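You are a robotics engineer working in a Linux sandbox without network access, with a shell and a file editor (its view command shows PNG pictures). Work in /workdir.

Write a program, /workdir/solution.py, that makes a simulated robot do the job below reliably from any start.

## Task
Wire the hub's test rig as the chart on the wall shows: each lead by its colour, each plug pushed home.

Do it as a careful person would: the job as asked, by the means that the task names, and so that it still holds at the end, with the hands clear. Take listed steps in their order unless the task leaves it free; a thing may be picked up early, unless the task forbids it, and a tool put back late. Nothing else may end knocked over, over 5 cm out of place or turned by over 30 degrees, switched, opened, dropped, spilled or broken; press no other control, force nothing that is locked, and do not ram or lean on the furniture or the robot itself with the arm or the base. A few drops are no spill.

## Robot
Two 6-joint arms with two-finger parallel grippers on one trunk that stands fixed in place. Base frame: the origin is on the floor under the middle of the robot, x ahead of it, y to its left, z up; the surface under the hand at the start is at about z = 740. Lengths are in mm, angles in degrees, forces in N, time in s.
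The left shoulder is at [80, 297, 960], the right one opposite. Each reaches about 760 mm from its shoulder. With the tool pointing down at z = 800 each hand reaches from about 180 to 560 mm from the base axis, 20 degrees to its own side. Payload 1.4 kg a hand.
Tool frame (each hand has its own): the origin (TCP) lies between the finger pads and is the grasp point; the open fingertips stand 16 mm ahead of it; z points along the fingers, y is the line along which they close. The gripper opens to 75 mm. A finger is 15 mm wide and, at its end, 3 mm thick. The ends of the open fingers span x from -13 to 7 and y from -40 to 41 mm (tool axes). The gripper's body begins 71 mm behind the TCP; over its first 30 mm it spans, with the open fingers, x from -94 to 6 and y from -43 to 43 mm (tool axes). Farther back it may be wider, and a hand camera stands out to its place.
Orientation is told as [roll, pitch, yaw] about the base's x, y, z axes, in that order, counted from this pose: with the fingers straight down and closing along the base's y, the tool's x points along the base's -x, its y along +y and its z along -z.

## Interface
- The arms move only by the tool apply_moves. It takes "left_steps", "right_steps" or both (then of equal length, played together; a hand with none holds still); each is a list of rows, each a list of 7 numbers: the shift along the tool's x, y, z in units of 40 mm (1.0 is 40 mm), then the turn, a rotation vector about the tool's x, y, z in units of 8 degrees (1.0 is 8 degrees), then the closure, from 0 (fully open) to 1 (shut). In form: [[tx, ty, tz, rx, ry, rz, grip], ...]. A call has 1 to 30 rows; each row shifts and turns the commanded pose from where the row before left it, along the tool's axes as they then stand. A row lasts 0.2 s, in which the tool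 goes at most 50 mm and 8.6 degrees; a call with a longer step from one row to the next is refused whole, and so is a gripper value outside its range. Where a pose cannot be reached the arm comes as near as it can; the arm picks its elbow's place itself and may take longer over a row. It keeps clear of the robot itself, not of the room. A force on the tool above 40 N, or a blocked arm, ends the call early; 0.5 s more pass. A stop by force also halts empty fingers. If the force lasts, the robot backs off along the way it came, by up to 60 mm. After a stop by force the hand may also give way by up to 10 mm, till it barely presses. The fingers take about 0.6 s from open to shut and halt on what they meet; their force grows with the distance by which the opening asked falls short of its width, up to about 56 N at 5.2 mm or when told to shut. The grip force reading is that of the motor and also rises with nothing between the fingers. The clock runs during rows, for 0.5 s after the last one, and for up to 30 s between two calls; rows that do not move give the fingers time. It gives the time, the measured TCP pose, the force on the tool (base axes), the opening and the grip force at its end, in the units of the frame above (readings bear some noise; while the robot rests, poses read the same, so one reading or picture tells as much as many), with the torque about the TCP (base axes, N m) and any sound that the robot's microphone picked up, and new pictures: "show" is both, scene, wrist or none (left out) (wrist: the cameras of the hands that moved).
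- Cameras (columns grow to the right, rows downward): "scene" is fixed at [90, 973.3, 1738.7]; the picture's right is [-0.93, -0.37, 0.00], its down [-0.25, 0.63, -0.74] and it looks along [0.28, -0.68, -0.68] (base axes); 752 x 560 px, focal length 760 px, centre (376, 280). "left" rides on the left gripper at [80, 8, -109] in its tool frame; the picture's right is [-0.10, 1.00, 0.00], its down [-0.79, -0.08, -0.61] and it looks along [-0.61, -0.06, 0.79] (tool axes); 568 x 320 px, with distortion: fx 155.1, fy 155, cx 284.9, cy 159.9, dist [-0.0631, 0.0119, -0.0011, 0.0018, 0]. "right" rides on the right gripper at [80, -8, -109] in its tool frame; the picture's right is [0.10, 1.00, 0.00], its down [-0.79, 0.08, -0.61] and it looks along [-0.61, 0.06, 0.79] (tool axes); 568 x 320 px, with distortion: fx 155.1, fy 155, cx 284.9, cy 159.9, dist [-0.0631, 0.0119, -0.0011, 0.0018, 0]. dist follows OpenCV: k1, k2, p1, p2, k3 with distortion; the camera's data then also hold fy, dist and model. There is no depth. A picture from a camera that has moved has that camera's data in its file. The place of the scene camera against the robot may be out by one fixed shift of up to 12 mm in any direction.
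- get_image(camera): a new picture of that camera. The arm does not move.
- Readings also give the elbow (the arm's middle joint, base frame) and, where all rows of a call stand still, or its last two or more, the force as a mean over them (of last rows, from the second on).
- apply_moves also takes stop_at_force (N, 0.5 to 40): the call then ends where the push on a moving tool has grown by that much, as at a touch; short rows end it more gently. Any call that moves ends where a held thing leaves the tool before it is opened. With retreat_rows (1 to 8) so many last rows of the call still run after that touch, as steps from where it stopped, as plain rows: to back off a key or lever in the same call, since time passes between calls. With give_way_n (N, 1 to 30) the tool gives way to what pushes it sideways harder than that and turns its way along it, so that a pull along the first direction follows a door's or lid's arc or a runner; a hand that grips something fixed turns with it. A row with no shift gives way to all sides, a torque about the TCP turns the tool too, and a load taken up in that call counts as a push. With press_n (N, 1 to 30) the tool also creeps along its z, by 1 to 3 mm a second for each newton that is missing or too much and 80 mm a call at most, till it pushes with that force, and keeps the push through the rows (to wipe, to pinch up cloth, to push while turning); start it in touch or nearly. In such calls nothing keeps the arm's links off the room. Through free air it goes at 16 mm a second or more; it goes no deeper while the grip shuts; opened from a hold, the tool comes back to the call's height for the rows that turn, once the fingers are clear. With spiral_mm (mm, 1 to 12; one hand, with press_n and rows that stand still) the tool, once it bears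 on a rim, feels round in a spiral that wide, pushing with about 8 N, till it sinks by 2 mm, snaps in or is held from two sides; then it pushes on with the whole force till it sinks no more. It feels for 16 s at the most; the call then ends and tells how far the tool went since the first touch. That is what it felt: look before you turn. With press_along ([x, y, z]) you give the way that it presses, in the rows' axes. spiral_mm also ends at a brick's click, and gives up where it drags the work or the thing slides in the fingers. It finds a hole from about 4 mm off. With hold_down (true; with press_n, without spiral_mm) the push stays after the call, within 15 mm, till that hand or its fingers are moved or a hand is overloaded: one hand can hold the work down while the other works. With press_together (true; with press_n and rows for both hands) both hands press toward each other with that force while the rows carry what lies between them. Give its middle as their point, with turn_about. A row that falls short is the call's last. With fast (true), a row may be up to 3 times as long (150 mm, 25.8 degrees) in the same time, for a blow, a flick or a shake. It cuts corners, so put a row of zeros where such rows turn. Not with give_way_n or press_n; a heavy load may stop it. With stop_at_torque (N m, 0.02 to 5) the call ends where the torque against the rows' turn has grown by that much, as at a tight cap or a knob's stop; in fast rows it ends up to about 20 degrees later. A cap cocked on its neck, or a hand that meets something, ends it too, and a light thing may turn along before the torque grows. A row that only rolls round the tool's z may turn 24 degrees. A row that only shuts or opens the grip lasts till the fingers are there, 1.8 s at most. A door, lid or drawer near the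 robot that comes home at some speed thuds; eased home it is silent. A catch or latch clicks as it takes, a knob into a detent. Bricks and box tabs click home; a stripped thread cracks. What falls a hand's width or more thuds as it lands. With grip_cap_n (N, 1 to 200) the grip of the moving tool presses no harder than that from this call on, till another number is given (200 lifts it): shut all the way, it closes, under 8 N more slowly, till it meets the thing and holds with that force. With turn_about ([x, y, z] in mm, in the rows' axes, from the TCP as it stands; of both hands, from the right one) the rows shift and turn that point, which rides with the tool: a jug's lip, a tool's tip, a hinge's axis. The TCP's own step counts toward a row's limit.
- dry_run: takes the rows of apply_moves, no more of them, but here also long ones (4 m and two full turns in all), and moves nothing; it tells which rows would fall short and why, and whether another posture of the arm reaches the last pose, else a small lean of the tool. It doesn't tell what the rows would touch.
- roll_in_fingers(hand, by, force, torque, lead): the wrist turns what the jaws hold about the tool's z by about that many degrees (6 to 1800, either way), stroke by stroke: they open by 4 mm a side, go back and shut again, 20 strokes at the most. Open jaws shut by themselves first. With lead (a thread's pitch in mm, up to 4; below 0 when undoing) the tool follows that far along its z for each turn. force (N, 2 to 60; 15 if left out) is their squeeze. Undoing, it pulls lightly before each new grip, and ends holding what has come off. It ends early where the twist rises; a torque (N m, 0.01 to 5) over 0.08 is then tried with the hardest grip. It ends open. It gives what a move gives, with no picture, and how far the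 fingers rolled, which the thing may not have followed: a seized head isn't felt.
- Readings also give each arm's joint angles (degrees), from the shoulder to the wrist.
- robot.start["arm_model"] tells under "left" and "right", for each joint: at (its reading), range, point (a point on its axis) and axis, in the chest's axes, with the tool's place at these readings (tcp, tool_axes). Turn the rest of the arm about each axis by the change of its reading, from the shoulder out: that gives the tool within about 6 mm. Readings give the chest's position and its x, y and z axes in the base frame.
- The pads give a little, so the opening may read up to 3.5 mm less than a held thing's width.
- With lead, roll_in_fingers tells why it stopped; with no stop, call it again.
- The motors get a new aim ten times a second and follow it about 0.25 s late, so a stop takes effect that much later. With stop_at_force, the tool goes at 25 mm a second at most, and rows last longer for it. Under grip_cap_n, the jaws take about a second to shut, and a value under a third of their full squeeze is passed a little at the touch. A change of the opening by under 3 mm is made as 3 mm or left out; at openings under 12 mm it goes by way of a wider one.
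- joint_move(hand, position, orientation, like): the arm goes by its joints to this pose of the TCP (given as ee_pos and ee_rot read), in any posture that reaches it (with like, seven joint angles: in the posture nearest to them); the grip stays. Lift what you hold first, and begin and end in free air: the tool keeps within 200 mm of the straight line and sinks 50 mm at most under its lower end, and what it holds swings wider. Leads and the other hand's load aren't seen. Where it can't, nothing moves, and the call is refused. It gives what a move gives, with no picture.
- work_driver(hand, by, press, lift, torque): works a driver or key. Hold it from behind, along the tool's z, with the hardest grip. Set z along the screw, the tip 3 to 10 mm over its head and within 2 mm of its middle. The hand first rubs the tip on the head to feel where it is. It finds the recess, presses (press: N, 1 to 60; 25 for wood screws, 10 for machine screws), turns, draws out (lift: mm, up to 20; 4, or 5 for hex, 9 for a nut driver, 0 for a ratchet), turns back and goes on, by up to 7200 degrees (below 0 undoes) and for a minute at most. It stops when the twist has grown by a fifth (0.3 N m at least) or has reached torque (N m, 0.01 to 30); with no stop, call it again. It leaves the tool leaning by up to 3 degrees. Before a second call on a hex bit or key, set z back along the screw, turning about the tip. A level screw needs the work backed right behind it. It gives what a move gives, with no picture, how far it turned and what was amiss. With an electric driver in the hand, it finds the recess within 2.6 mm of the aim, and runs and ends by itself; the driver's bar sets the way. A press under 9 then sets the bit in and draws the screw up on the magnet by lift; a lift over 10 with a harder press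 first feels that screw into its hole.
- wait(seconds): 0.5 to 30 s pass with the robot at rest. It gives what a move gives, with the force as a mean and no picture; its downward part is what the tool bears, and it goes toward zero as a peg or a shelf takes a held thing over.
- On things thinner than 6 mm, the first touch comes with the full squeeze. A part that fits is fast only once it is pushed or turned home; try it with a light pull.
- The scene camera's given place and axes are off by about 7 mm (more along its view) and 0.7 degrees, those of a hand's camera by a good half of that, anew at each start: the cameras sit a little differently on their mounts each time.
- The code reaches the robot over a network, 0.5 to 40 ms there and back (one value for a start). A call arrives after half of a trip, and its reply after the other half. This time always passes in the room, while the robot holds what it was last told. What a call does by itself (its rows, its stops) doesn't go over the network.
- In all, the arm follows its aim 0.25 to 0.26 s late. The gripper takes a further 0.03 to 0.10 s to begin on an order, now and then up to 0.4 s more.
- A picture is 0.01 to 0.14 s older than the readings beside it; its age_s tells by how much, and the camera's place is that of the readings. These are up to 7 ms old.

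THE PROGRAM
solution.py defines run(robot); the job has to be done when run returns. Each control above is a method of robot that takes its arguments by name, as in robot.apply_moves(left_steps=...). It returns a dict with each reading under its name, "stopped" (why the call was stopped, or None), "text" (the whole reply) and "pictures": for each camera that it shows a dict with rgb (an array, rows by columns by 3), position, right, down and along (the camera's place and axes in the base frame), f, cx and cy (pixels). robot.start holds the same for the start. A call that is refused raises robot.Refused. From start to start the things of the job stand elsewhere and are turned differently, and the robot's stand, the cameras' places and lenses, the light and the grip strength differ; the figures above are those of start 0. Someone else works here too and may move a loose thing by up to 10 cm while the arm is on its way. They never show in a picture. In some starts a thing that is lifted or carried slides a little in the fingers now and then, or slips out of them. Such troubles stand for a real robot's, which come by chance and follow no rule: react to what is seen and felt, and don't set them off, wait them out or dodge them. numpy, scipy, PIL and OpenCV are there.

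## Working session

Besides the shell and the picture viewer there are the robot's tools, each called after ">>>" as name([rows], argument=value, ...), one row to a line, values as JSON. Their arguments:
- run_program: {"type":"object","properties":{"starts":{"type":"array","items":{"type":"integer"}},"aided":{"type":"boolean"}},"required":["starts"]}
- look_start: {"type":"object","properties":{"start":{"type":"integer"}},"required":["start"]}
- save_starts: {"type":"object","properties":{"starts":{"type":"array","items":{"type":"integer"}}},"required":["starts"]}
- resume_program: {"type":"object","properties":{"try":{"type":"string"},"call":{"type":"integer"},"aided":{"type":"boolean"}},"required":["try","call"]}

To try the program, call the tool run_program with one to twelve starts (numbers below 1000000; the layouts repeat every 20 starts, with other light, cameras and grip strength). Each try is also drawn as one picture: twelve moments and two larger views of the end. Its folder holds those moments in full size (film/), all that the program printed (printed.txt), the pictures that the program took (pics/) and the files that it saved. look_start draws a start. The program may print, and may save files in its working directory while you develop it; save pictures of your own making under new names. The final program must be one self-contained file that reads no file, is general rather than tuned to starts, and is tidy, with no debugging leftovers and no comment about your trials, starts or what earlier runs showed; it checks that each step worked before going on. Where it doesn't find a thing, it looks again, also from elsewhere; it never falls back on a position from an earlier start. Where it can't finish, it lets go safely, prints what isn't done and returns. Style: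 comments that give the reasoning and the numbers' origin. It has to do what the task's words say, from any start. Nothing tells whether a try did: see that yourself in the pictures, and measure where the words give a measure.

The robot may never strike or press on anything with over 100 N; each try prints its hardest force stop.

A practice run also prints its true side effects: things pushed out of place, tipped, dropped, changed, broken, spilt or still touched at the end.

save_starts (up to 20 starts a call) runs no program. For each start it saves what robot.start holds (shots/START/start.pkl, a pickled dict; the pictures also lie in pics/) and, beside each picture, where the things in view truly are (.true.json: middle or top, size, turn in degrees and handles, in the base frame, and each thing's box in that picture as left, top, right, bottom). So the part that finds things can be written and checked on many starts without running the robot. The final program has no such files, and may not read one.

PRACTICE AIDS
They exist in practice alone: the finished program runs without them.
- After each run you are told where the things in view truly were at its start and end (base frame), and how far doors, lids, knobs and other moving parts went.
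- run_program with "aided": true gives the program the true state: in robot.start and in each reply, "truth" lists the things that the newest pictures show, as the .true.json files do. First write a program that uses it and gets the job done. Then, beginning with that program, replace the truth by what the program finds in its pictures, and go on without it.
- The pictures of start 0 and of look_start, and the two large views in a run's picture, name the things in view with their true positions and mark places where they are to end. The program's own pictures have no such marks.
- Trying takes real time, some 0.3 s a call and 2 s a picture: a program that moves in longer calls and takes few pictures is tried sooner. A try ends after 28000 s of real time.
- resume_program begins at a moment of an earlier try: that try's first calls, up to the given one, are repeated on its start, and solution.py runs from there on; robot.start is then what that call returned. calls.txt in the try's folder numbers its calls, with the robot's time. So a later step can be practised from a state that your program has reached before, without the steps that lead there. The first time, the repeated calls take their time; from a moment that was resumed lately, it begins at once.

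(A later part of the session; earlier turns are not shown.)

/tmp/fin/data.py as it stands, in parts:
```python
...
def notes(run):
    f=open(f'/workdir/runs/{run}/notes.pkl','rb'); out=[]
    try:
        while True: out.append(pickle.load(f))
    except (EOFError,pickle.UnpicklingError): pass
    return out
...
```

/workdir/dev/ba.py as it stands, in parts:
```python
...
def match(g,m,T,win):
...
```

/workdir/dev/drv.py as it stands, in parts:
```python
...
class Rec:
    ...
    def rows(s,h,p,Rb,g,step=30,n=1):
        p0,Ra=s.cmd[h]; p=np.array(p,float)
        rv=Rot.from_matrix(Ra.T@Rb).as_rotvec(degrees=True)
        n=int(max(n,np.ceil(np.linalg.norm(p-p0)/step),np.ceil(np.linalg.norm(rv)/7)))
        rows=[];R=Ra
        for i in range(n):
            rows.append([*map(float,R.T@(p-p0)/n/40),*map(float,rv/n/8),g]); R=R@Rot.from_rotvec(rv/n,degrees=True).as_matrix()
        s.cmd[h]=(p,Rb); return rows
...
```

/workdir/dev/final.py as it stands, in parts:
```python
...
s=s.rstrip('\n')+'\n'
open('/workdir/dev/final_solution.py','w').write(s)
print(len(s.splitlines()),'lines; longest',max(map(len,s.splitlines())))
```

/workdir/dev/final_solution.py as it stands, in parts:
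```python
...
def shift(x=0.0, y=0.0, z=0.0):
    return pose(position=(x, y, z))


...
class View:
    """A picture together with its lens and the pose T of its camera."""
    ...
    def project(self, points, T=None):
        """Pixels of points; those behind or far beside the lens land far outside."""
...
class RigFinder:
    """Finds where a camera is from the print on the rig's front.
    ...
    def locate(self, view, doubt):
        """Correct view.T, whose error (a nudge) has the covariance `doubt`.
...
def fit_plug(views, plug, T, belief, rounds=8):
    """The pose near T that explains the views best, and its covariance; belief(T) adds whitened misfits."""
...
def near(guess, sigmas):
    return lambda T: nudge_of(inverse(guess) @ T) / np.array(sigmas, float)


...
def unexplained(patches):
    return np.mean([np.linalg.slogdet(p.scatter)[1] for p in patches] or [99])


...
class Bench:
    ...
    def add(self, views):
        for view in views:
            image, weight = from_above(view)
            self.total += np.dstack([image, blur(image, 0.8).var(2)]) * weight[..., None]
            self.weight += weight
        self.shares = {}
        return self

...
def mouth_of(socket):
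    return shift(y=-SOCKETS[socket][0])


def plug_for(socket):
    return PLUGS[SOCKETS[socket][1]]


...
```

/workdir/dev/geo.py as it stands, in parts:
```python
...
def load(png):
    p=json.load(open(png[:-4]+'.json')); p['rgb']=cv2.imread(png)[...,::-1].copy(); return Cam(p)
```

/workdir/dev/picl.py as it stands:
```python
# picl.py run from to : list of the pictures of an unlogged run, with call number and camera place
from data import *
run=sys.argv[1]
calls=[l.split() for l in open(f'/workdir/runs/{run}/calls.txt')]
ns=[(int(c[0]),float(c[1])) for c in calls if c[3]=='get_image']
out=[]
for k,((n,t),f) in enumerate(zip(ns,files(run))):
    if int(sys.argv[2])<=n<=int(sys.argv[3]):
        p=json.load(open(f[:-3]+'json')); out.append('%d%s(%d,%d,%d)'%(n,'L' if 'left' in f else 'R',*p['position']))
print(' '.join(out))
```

View /workdir/runs/044_start152/film.png

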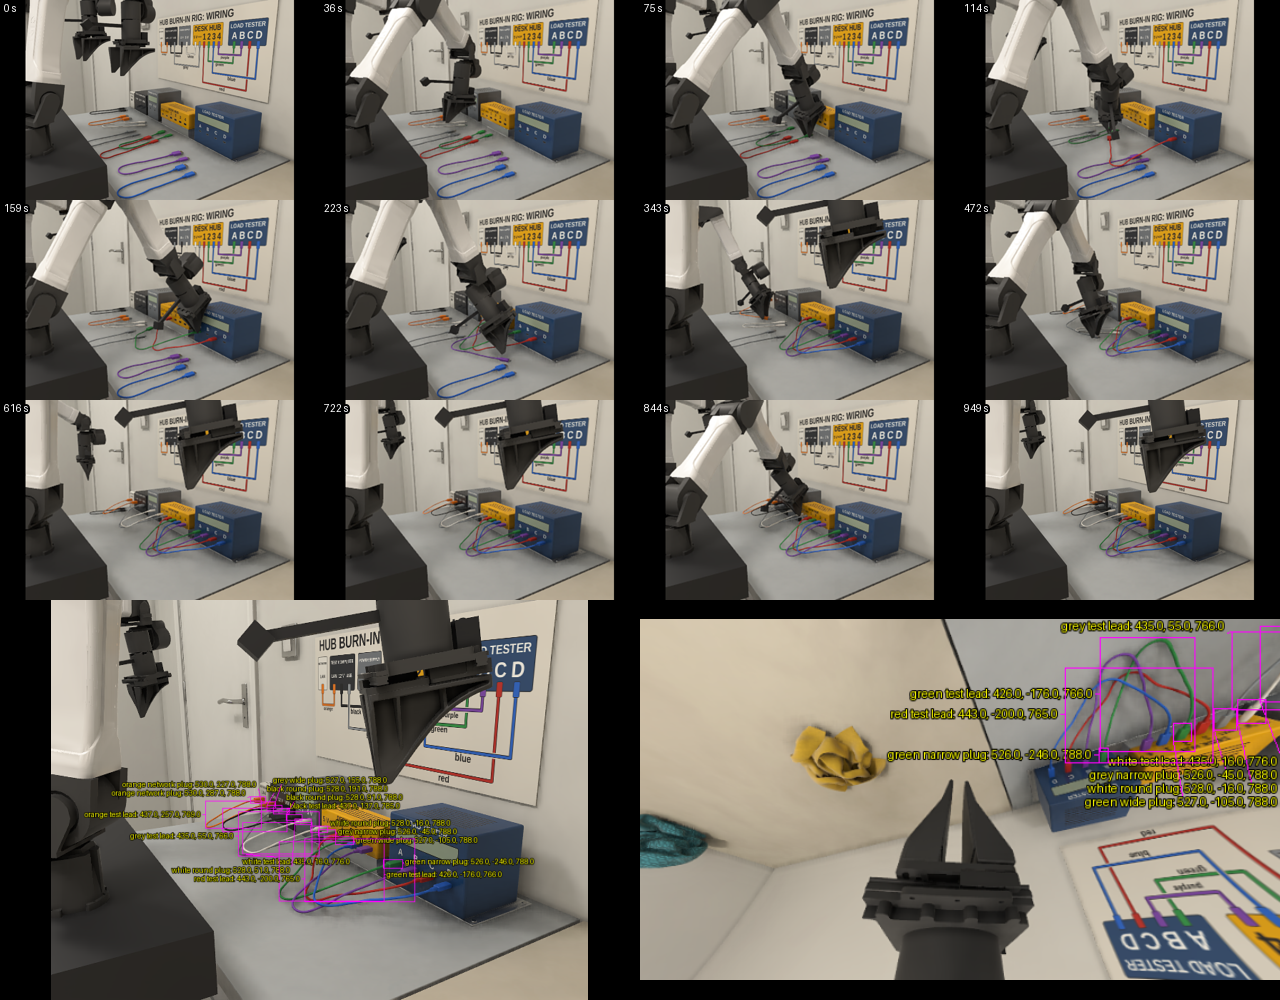

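```bash
cd /workdir/dev && cat data.py | head -60; python3 picl.py 044_start152 840 870; python3 picl.py 044_start163 930 970
```

```text
import sys,pickle,json,glob,os; sys.path.insert(0,'/workdir/dev')
import numpy as np, cv2
import core as C
np.set_printoptions(precision=2,suppress=True,linewidth=190)
def notes(run):
    f=open(f'/workdir/runs/{run}/notes.pkl','rb'); out=[]
    try:
        while True: out.append(pickle.load(f))
    except (EOFError,pickle.UnpicklingError): pass
    return out
def files(run): return sorted((f for f in glob.glob(f'/workdir/runs/{run}/pics/*.png') if 'scene' not in f and int(os.path.basename(f).split('_')[0])>0),key=lambda f:int(os.path.basename(f).split('_')[0]))
def views(run,tags=None,lo=0,hi=1e9):
    N=notes(run); Fs=files(run); out=[]
    for k,f in zip(N,Fs):
        if (tags is None or k['tag'] in tags) and lo<=k['n']<=hi:
            p=json.load(open(f[:-3]+'json')); p['rgb']=cv2.imread(f)[...,::-1]
            v=C.View(p); v.__dict__.update(k); out.append(v)
    return out
def save(name,rgb): cv2.imwrite('/workdir/dev/'+name+'.png',np.clip(rgb,0,255).astype(np.uint8)[...,::-1])
def crop(v,P,w=84,h=56,sc=3.4,img=None):
    u=v.project(P); return cv2.resize(cv2.getRectSubPix(v.rgb if img is None else img,(w,h),tuple(map(float,u)))[::-1,::-1],None,fx=sc,fy=sc,interpolation=cv2.INTER_CUBIC)
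def grid(ims,cols):
    ims=list(ims)
    while len(ims)%cols: ims.append(0*ims[0])
    return np.vstack([np.hstack(ims[i:i+cols]) for i in range(0,len(ims),cols)])
def label(im,t):
    im=np.ascontiguousarray(np.clip(im,0,255).astype(np.uint8)); cv2.putText(im,t,(3,12),0,0.42,(255,255,0),1); return im
C.CHART={"red": ("hub 1", "tester C"), "green": ("hub 2", "tester A"),"purple": ("hub 4", "tester B"), "blue": ("hub 3", "tester D"),"orange": ("network LAN", "computer LAN"), "grey": ("computer USB", "hub HOST"),"white": ("supply 5 V", "hub 5 V"), "black": ("computer 12 V", "supply 12 V")}
840L(383,303,859) 842L(384,302,831) 844L(384,302,831) 846L(385,302,834) 849L(367,342,894) 851L(366,243,894) 853L(367,141,896) 855L(368,29,897) 858R(365,-97,895) 860R(364,-208,893) 862R(363,-309,893) 864R(363,-410,893)
931L(386,342,830) 933L(386,342,829) 935L(388,341,832) 938L(367,380,893) 940L(366,281,893) 942L(367,181,894) 944L(368,72,894) 947R(359,-47,892) 949R(362,-159,890) 951R(362,-263,893) 953R(359,-367,892)
```

```bash
cd /workdir/dev && cat > verify.py <<'EOF'
# verify.py BATCH start:rigx:rigy ... : measures all 16 plugs in the last inspection's pictures of unlogged runs
import sys,json,glob,os,importlib.util,numpy as np,cv2
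spec=importlib.util.spec_from_file_location('S','/workdir/dev/final_solution.py'); S=importlib.util.module_from_spec(spec); spec.loader.exec_module(S)
def files(run): return sorted((f for f in glob.glob(f'/workdir/runs/{run}/pics/*.png') if 'scene' not in f and int(os.path.basename(f).split('_')[0])>0),key=lambda f:int(os.path.basename(f).split('_')[0]))
F=S.RigFinder(); rows=[]
names=["hub 1","hub 2","hub 3","hub 4","tester A","tester B","tester C","tester D"]
print('mm short of home:',names)
for arg in sys.argv[2:]:
    st,rx,ry=arg.split(':'); run=f'{sys.argv[1]}_start{st}'; V=[]
    for f in files(run)[-8:]:
        p=json.load(open(f[:-3]+'json')); p['rgb']=cv2.imread(f)[...,::-1]
        v=S.View(p); v.T=S.shift(-float(rx),-float(ry),-787.4)@v.told
        ok=F.locate(v,np.diag([20,20,20,4,4,4])**2) is not None
        v.gap=0.; v.tool=S.shift(z=3000)
        if ok: V.append(v)
    out=[]
    for n in names:
        m=S.mouth_of(n); pl=S.plug_for(n); vs=sorted(V,key=lambda v:abs(v.T[1,3]-m[1,3]))[:2]
        for v in vs: v.tool=v.T@S.shift(0,300,50)
        fits=[]
        for back in (0,3):
            T,_,P=S.fit_plug(vs,pl,m@S.shift(-back),S.near(m,(6,.6,.6,2,3,3)),12); fits.append((S.unexplained(P),-T[0,3]))
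        out.append(min(fits)[1])
    print(st,len(V),np.round(out,1))
    ims=[]
    for y in (-407,-587):
        v=min(V,key=lambda v:abs(v.T[1,3]-y)); u=v.project([-20,y,0])
        im=cv2.getRectSubPix(v.rgb,(150,76),tuple(map(float,u)))[::-1,::-1]*150/np.percentile(v.rgb.mean(2),80)
        ims.append(cv2.resize(im,None,fx=2.6,fy=2.6,interpolation=cv2.INTER_CUBIC))
    im=np.ascontiguousarray(np.clip(np.hstack(ims),0,255).astype(np.uint8)); cv2.putText(im,st,(3,16),0,0.6,(255,255,255),2); rows.append(im)
while len(rows)%2: rows.append(0*rows[0])
cv2.imwrite('a.png',np.vstack([np.hstack(rows[i:i+2]) for i in range(0,len(rows),2)])[...,::-1])
EOF
time python3 verify.py 044 152:540:287 153:540:337 154:540:337 155:490:387 156:540:237 157:540:287 158:540:437 159:540:337 160:490:437 161:540:287 162:540:237 163:540:337
```

```text
mm short of home: ['hub 1', 'hub 2', 'hub 3', 'hub 4', 'tester A', 'tester B', 'tester C', 'tester D']
152 3 [1.6 0.6 0.7 2.7 1.8 1.9 2.  2.3]
153 7 [1.7 0.8 0.3 2.3 1.9 1.9 0.6 3.5]
154 4 [0.5 0.9 0.4 1.7 1.2 1.5 1.2 2.9]
155 3 [1.1 0.1 0.4 1.  0.7 0.4 1.4 2.1]
156 5 [1.1 0.8 0.1 1.5 1.7 1.  1.3 3.1]
157 3 [0.2 0.8 0.4 1.5 0.2 2.  0.5 1.9]
158 4 [ 0.9 -0.   0.3  1.   0.7  1.7  0.6  2.8]
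159 5 [1.1 0.6 0.9 1.7 1.8 0.6 0.6 2.7]
160 3 [ 0.8 -0.2 -0.2  1.2  1.   1.3  0.6  1. ]
161 5 [0.  0.6 0.1 1.  0.9 1.5 0.5 1.9]
162 5 [1.9 1.  0.6 1.9 1.  1.  0.7 1.3]
163 5 [2.5 0.6 0.2 1.  0.6 0.7 0.4 1.7]
real	0m27.159s
user	0m26.968s
sys	0m0.532s
```

View /workdir/dev/a.png

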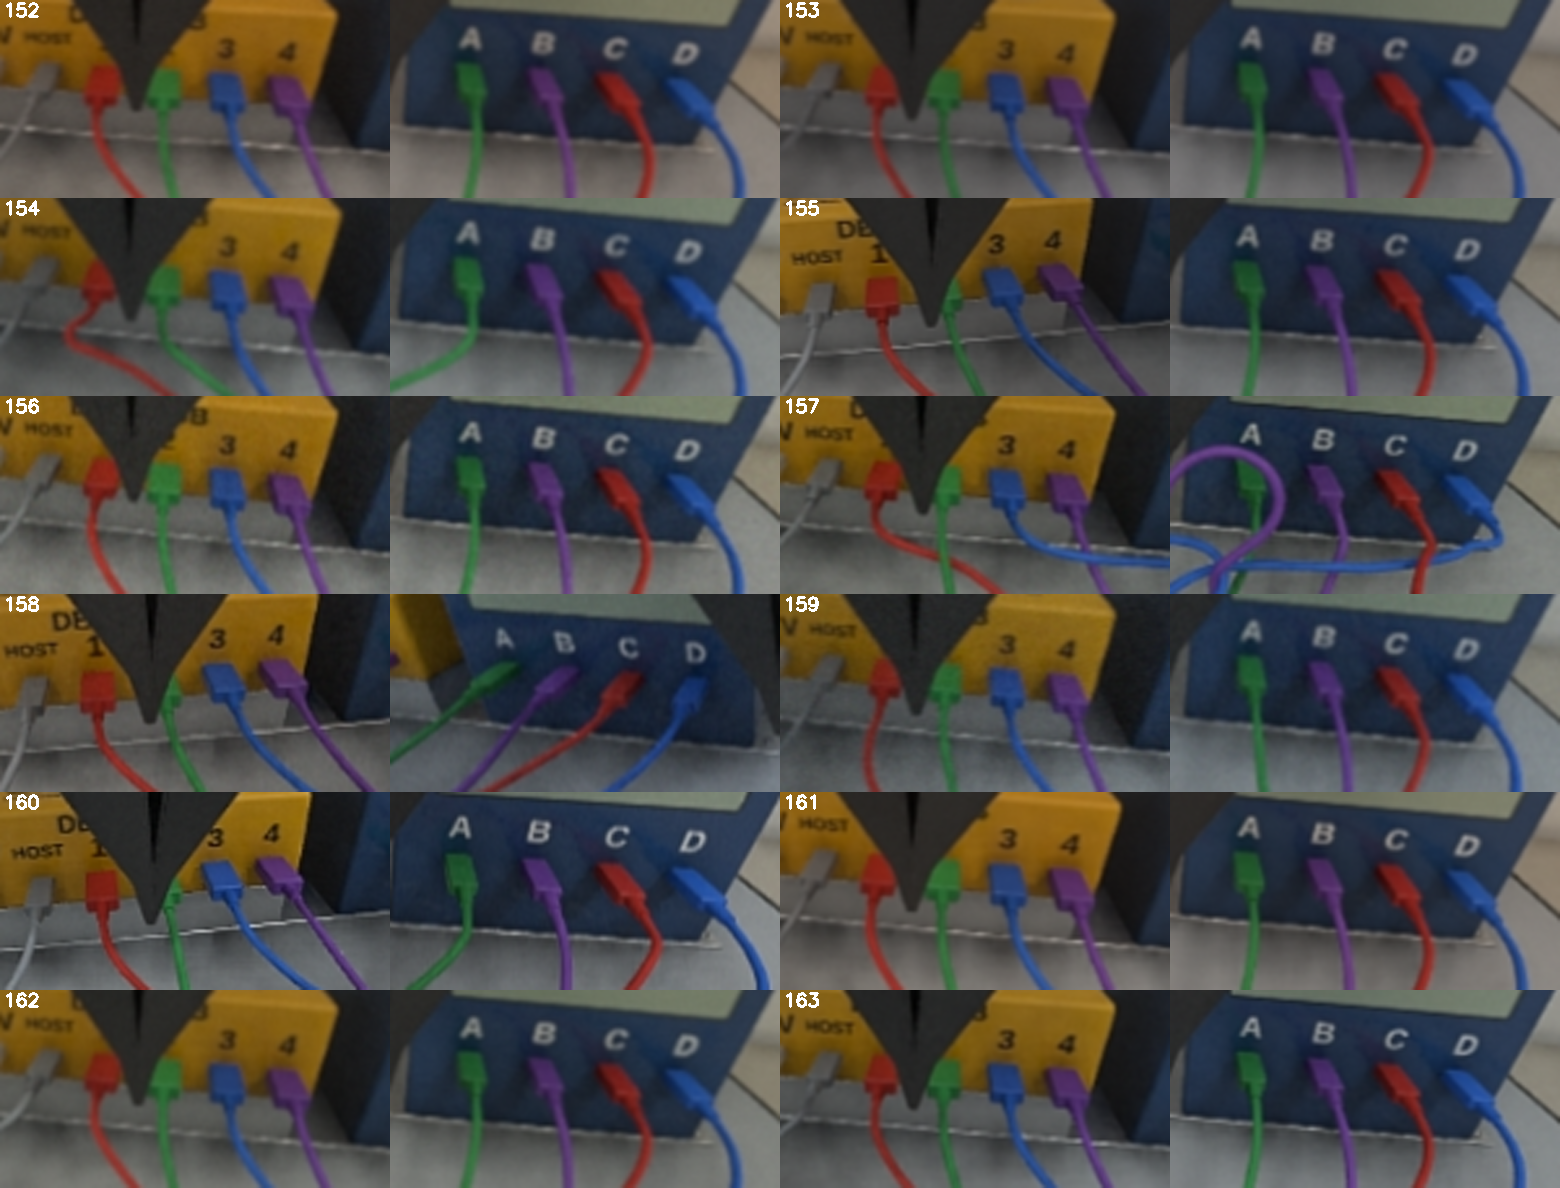

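```bash
cd /workdir/dev && cat ../src/05_debug.py | head -90; ls ../runs/043_start71; tail -12 ../runs/043_start71/printed.txt | cut -c1-260
```

```text
import sys; sys.path.insert(0,'/workdir/dev')   #DBG
from dbg import log, note, odd, record, truth, layout   #DBG
calls.txt
film
film.png
notes.pkl
out.txt
pics
printed.txt
solution.py
```

```bash
cd /workdir/dev && cat dbg.py | head -90; tail -14 ../runs/043_start71/out.txt | cut -c1-260
```

```text
import pickle, numpy as np, time
np.set_printoptions(precision=2,suppress=True,linewidth=200)
R=None; out=None
def fmt(x):
    if isinstance(x,(float,np.floating)): return '%.2f'%x
    if isinstance(x,(list,tuple)): return '('+' '.join(map(fmt,x))+')'
    return str(x)
def log(*a):
    if out: print(R.n,*map(fmt,a),file=out,flush=True)
def odd(r): return [l for l in r['text'].split('\n') if not l.startswith(('left_','right_','chest','time','left j','right j','stops so'))]
def dump(x): pickle.dump(x,R.f); R.f.flush()
def note(a,v,tag):
    dump(dict(n=R.n,tag=tag,side=a.side,T=v.T,tool=v.tool,fixed=v.fixed,marks=getattr(v,'landmarks',0),state=a.state.copy(),gap=v.gap,mount=a.mount(),rig=a.rig_pose(),q=a.angles(),truth=R.truth))
def truth(word):
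    return [(t['name'].split()[1],t['centre'],t['yaw']+90,t.get('tilt')) for t in (R.truth or []) if word in t['name'] and 'plug' in t['name']]
class Recorder:
    def __init__(s,robot):
        s._r=robot; s.start=robot.start; s.Refused=robot.Refused; s.n=0; s.truth=robot.start.get('truth'); s.f=open('notes.pkl','wb')
    def __getattr__(s,name):
        def f(**kw):
            s.n+=1; r=getattr(s._r,name)(**kw)
            if r.get('truth'): s.truth=r['truth']
            if r.get('heard'): log('SOUND',name,repr(r['heard']))
            return r
        return f
def record(robot):
    global R,out
    R=Recorder(robot); out=open('out.txt','w'); return R
def layout(robot):
    key=lambda s: np.r_[s['left_ee_pos'],s['right_ee_pos']]
    d=[np.linalg.norm(key(pickle.load(open(f'/workdir/shots/{k}/start.pkl','rb')))-key(robot.start)) for k in range(20)]
    log('layout',int(np.argmin(d)),min(d)); return int(np.argmin(d))
880 INSPECT hub 1 [0.32 0.24] [0.]
880 INSPECT hub 2 [0.35 0.3 ] [0.]
880 INSPECT hub 3 [0.4  0.62 0.42] [0.]
880 INSPECT hub 4 [0.31 0.47] [0.]
880 INSPECT hub 5 V [-0.11 -0.12] [0.]
880 INSPECT hub HOST [ 0.01 -0.03  0.2 ] [0.]
880 INSPECT network LAN [0.39 0.51] [0.]
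880 INSPECT supply 12 V [0.48 0.46] [0.]
880 INSPECT supply 5 V [-0.18 -0.15] [0.]
880 INSPECT tester A [-0.01  0.04 -0.03  0.04] [0.]
880 INSPECT tester B [-0.05 -0.02] [0.]
880 INSPECT tester C [-0.04 -0.06] [0.]
880 INSPECT tester D [ 0.01 -0.01 -0.02] [0.]
880 END 16 979.90
```

```bash
cd /workdir/dev && python3 - <<'EOF'
from data import *
for st in (71,131,151,79,97,129,73,133,68,139,135,77):
    N=notes(f'043_start{st}')
    k=N[-1]
    names=set()
    for n in N[-60:]:
        for t in (n['truth'] or []): names.add(t['name'])
    lan=[t['centre'] for n in N[-8:] for t in (n['truth'] or []) if 'network' in t['name']]
    last={}
    for n in N[-4:]:
        for t in (n['truth'] or []):
            if 'plug' in t['name'] and any(c in t['name'] for c in('red','blue','purple','green')): last[t['name']]=np.round(t['centre'],1).tolist()
    print(st, 'lan y',max(l[1] for l in lan) if lan else None, 'x',lan[0][0] if lan else None, {a.replace(' plug',''):b[0] for a,b in last.items()})
EOF
```

```text
71 lan y 287.0 x 480.0 {'green wide': 478.0, 'green narrow': 476.0}
131 lan y 287.0 x 479.0 {'green wide': 478.0, 'green narrow': 476.0}
151 lan y 287.0 x 479.0 {'green wide': 478.0, 'green narrow': 476.0}
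79 lan y 337.0 x 530.0 {'green wide': 527.0, 'green narrow': 526.0}
97 lan y 287.0 x 529.0 {'green wide': 528.0, 'green narrow': 526.0}
129 lan y 287.0 x 530.0 {'green wide': 528.0, 'green narrow': 526.0}
73 lan y 337.0 x 529.0 {'green wide': 527.0, 'green narrow': 526.0}
133 lan y 337.0 x 529.0 {'green wide': 528.0, 'green narrow': 526.0}
68 lan y 337.0 x 479.0 {'green wide': 477.0, 'green narrow': 476.0}
139 lan y 337.0 x 529.0 {'green wide': 527.0, 'green narrow': 526.0}
135 lan y 387.0 x 479.0 {'green wide': 478.0, 'green narrow': 476.0}
77 lan y 287.0 x 529.0 {'green wide': 527.0, 'green narrow': 526.0}
```

```bash
cd /workdir && grep -n "#DBG" src/50_hand.py src/60_job.py | grep -E "push|PUSH|press|PRESS|firm|FIRM|DELIV|HOME" | cut -c1-230; grep -n -A14 -m1 "tester D" runs/043_start71/out.txt | cut -c1-170; grep -E "AGAIN|PRESS|press" runs/043_start71/out.txt | cut -c1-150 | head -20
```

```text
3:21 CHART {'red': ('hub 1', 'tester C'), 'green': ('hub 2', 'tester A'), 'purple': ('hub 4', 'tester B'), 'blue': ('hub 3', 'tester D'), 'orange': ('network LAN', 'compu
4-38 fingers [ -0.2    0.2    0.82   3.59   0.17  -1.59  -0.67   0.39  -1.3   -0.01  -0.15  -0.04 -10.96  -3.79  -0.7    0.06   0.88  -0.23] (True True True True True Tru
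5-38 spots red ((0.94 [-105. -461.  -20.]) (0.89 [-124. -496.  -14.]))
6-38 spots green ((0.92 [-119. -394.   22.]) (0.91 [-133. -358.   21.]))
7-38 spots purple ((0.92 [ -51. -551.    0.]) (0.91 [ -51. -591.   -1.]))
8-38 spots blue ((0.98 [ -86. -712.  -14.]) (0.96 [ -75. -674.  -15.]) (0.49 [-147. -692.   -8.]) (0.43 [-191. -684.  166.]))
9-38 spots orange ((0.84 [-120. -104.    0.]) (0.81 [-106. -130.    6.]) (0.62 [-209. -101.   20.]) (0.44 [-257. -119. -160.]))
10-38 spots grey ((0.71 [ -75. -181.    2.]) (0.62 [ -72. -220.    3.]) (0.37 [-143. -189.   -6.]))
11-38 spots white ((1.00 [ -59. -282.  -12.]) (0.97 [ -67. -321.  -12.]))
12-38 spots black ((0.73 [-110.  -47.   19.]) (0.67 [-123.  -23.   54.]) (0.66 [-178.  -86. -140.]) (0.61 [-156.  -62. -164.]))
13-42 spots purple ((0.99 [ -49. -591.    1.]) (0.99 [ -50. -551.    2.]))
14-42 spots blue ((1.00 [ -76. -675.  -16.]) (0.99 [ -85. -713.  -16.]))
15-42 spots white ((0.96 [ -66. -315.   -4.]) (0.91 [ -58. -276.   -4.]))
16-42 SIGHT hub 4 (([ -51.85 -551.21    1.66] 7.43 9) ([ -50.91 -591.04    1.74] 7.51 8)) truth ()
17-42 ROOM red 10.82 [ -50.   -647.04    1.74] 1.23 [ -50.91 -591.04    1.74]
672 AGAIN tester D False 0.01
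685 AGAIN tester C False 0.43
700 AGAIN tester B False 0.10
711 AGAIN tester A False 0.06
724 AGAIN hub 4 False 0.11
737 AGAIN hub 3 False 0.11
748 AGAIN hub 2 False 0.18
761 AGAIN hub 1 False 0.11
776 AGAIN hub HOST False 0.18
787 AGAIN hub 5 V False 0.15
801 AGAIN supply 5 V False 0.27
812 AGAIN supply 12 V False 0.37
825 AGAIN computer USB False 0.32
840 AGAIN computer 12 V False 0.15
851 AGAIN computer LAN False 0.29
862 AGAIN network LAN False 0.05
```

```bash
cd /workdir && grep -B22 -m1 "AGAIN tester B" runs/043_start71/out.txt | cut -c1-190; grep -B8 -A3 -m3 "snap" runs/043_start71/out.txt | cut -c1-190
```

```text
664 lever tester D -0.00
664 droop -0.00
666 over [ 0.41 -0.11  1.7 ] [ 0.36 -1.29  0.07  0.6   0.5   0.23]
668 down [-0.27 -0.42 -0.1 ] [ 1.95 -0.19 -1.6 ] [ 0.4 -0.3  0.7]
672 push [4.63 0.59 0.08] rot [0.3  0.45 0.14] F [ 1.6 -0.7 -2.2] 11.00 
672 AGAIN tester D False 0.01
675 over [-1.81  0.01 -0.04] [0.56 0.88 0.07 0.21 0.88 0.69]
675 lever tester C -0.00
675 droop -0.00
677 over [-0.81 -1.43  0.26] [ 0.34  0.49 -0.76  1.49  0.57  0.75]
679 over [-0.86 -0.1   0.19] [ 0.52  0.24 -0.94  1.28  0.92  0.82]
681 down [-0.23 -0.26  0.13] [ 0.55 -0.03 -2.49] [0.1 0.3 2.7]
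685 push [5.1  0.55 0.18] rot [0.04 0.25 0.12] F [ 0.5 -0.7 -1. ] 11.00 
685 AGAIN tester C False 0.43
688 over [-1.04  1.47  0.72] [-0.08  0.62  0.31 -0.05  0.39  0.43]
690 over [-0.59  1.46  0.66] [ 0.19 -0.12 -0.59  1.43  0.9   0.53]
692 over [ 1.35 -0.86  0.39] [-0.1  -0.21 -0.75  1.1   0.76  0.06]
692 lever tester B -0.00
692 droop -0.00
694 over [ 1.28 -0.8   0.54] [ 0.15 -0.39 -0.46  0.63 -0.26  0.23]
696 down [ 0.16 -0.26 -0.06] [ 0.21 -0.36 -1.49] [0.1 0.  2.6]
700 push [4.81 0.85 0.06] rot [0.17 0.31 0.05] F [-3.2  0.1 -0.4] 11.00 
700 AGAIN tester B False 0.10
99 short -0.33 -0.16
99 slid [-0.47 -0.21  0.96 -0.06 -0.94  0.88] 1.09
99 miss [1.12 0.31]
100 miss [1.16 0.37]
101 miss [0.05 0.4 ]
101 pull [ 0.   -0.04  0.  ]
103 touch [-1.26 -0.13 -0.44] rot [0.17 1.16 0.22] F [-3.9 -1.4  2.2] 14.80 
105 probe [ 1.36  0.11 -0.37] rot [0.36 0.73 0.16] F [0.3 1.  0. ] 14.80 
106 SOUND apply_moves 'snap'
107 push [ 6.64  0.18 -0.35] rot [ 0.16  0.84 -0.39] F [-2.8 -1.5 -1.8] 14.80 snap
107 DONE hub 1 1 117.80
111 spots red ((0.98 [ -69. -569.  -45.]) (-0.04 [ -90. -331. -166.]) (-0.10 [ -66. -305.   60.]))
111 spots purple ((0.99 [ -46. -614.   -4.]) (0.99 [ -52. -649.   -9.]))
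--
121 short -0.95 -0.64
121 slid [-0.02 -0.02 -0.77 -0.02  0.17  0.23] -0.78
121 miss [0.78 1.29]
122 miss [-0.04  0.7 ]
123 miss [ 0.16 -0.24]
123 pull [ 0.   -0.01  0.  ]
125 touch [-1.75  0.13  0.02] rot [0.55 3.13 0.25] F [-3.   0.3  1.5] 11.00 
127 probe [-0.45  0.15  0.02] rot [0.53 2.67 0.33] F [-0.5  0.5  1.3] 11.00 
128 SOUND apply_moves 'snap'
129 push [5.1  0.83 0.28] rot [0.43 0.92 0.05] F [ 1.1 -0.5  0.2] 11.00 snap
129 DONE tester C 2 144.30
133 spots green ((0.66 [-138. -399.   89.]) (0.65 [-148. -502. -109.]) (0.49 [-129. -439.  -65.]) (0.46 [-142. -451. -121.]))
```

```bash
cd /workdir && python3 - <<'EOF'
import re,glob,numpy as np,collections
D=collections.defaultdict(list);A=collections.defaultdict(list)
for f in glob.glob('runs/043_start*/out.txt'):
    last=None
    for l in open(f):
        m=re.match(r'\d+ push \[\s*(\S+)',l)
        if m: last=float(m.group(1))
        m=re.match(r'\d+ DONE (tester .|hub \d) \d+ ',l)
        if m and last is not None: D[m.group(1)].append(last)
        m=re.match(r'\d+ AGAIN (tester .|hub \d) (True|False) (\S+)',l)
        if m: A[m.group(1)].append(float(m.group(3)))
for k in sorted(D): print(k,'felt depth at the snap %.1f +- %.1f (n=%d)'%(np.mean(D[k]),np.std(D[k]),len(D[k])),'| gives at the second push %.2f'%np.median(A[k]))
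EOF
cd dev && cp a.png a044.png && python3 verify.py 043 71:490:287 79:540:337 97:540:287 129:540:287 73:540:337 133:540:337 139:540:337
```

```text
hub 1 felt depth at the snap 7.0 +- 0.5 (n=13) | gives at the second push 0.30
hub 2 felt depth at the snap 7.4 +- 0.6 (n=12) | gives at the second push 0.26
hub 3 felt depth at the snap 7.0 +- 1.0 (n=15) | gives at the second push 0.23
hub 4 felt depth at the snap 7.4 +- 0.4 (n=14) | gives at the second push 0.26
tester A felt depth at the snap 4.2 +- 0.4 (n=12) | gives at the second push 0.26
tester B felt depth at the snap 4.4 +- 1.0 (n=14) | gives at the second push 0.24
tester C felt depth at the snap 4.0 +- 0.7 (n=13) | gives at the second push 0.38
tester D felt depth at the snap 4.5 +- 0.9 (n=13) | gives at the second push 0.23
mm short of home: ['hub 1', 'hub 2', 'hub 3', 'hub 4', 'tester A', 'tester B', 'tester C', 'tester D']
71 5 [1.  0.2 0.3 1.3 0.9 0.2 0.5 2.6]
79 5 [0.9 0.6 0.2 1.7 1.1 0.7 0.4 3.3]
97 4 [-0.   0.3  0.5  1.   0.7  0.8  0.4  2.7]
129 4 [0.9 0.9 0.4 0.9 1.  0.5 1.1 0.9]
73 4 [0.9 0.7 0.2 1.7 1.5 1.  0.6 2.4]
133 7 [0.9 1.1 0.1 1.3 1.  1.5 0.4 3.6]
139 5 [2.1 1.2 0.7 1.6 1.7 2.6 1.9 2.3]
```

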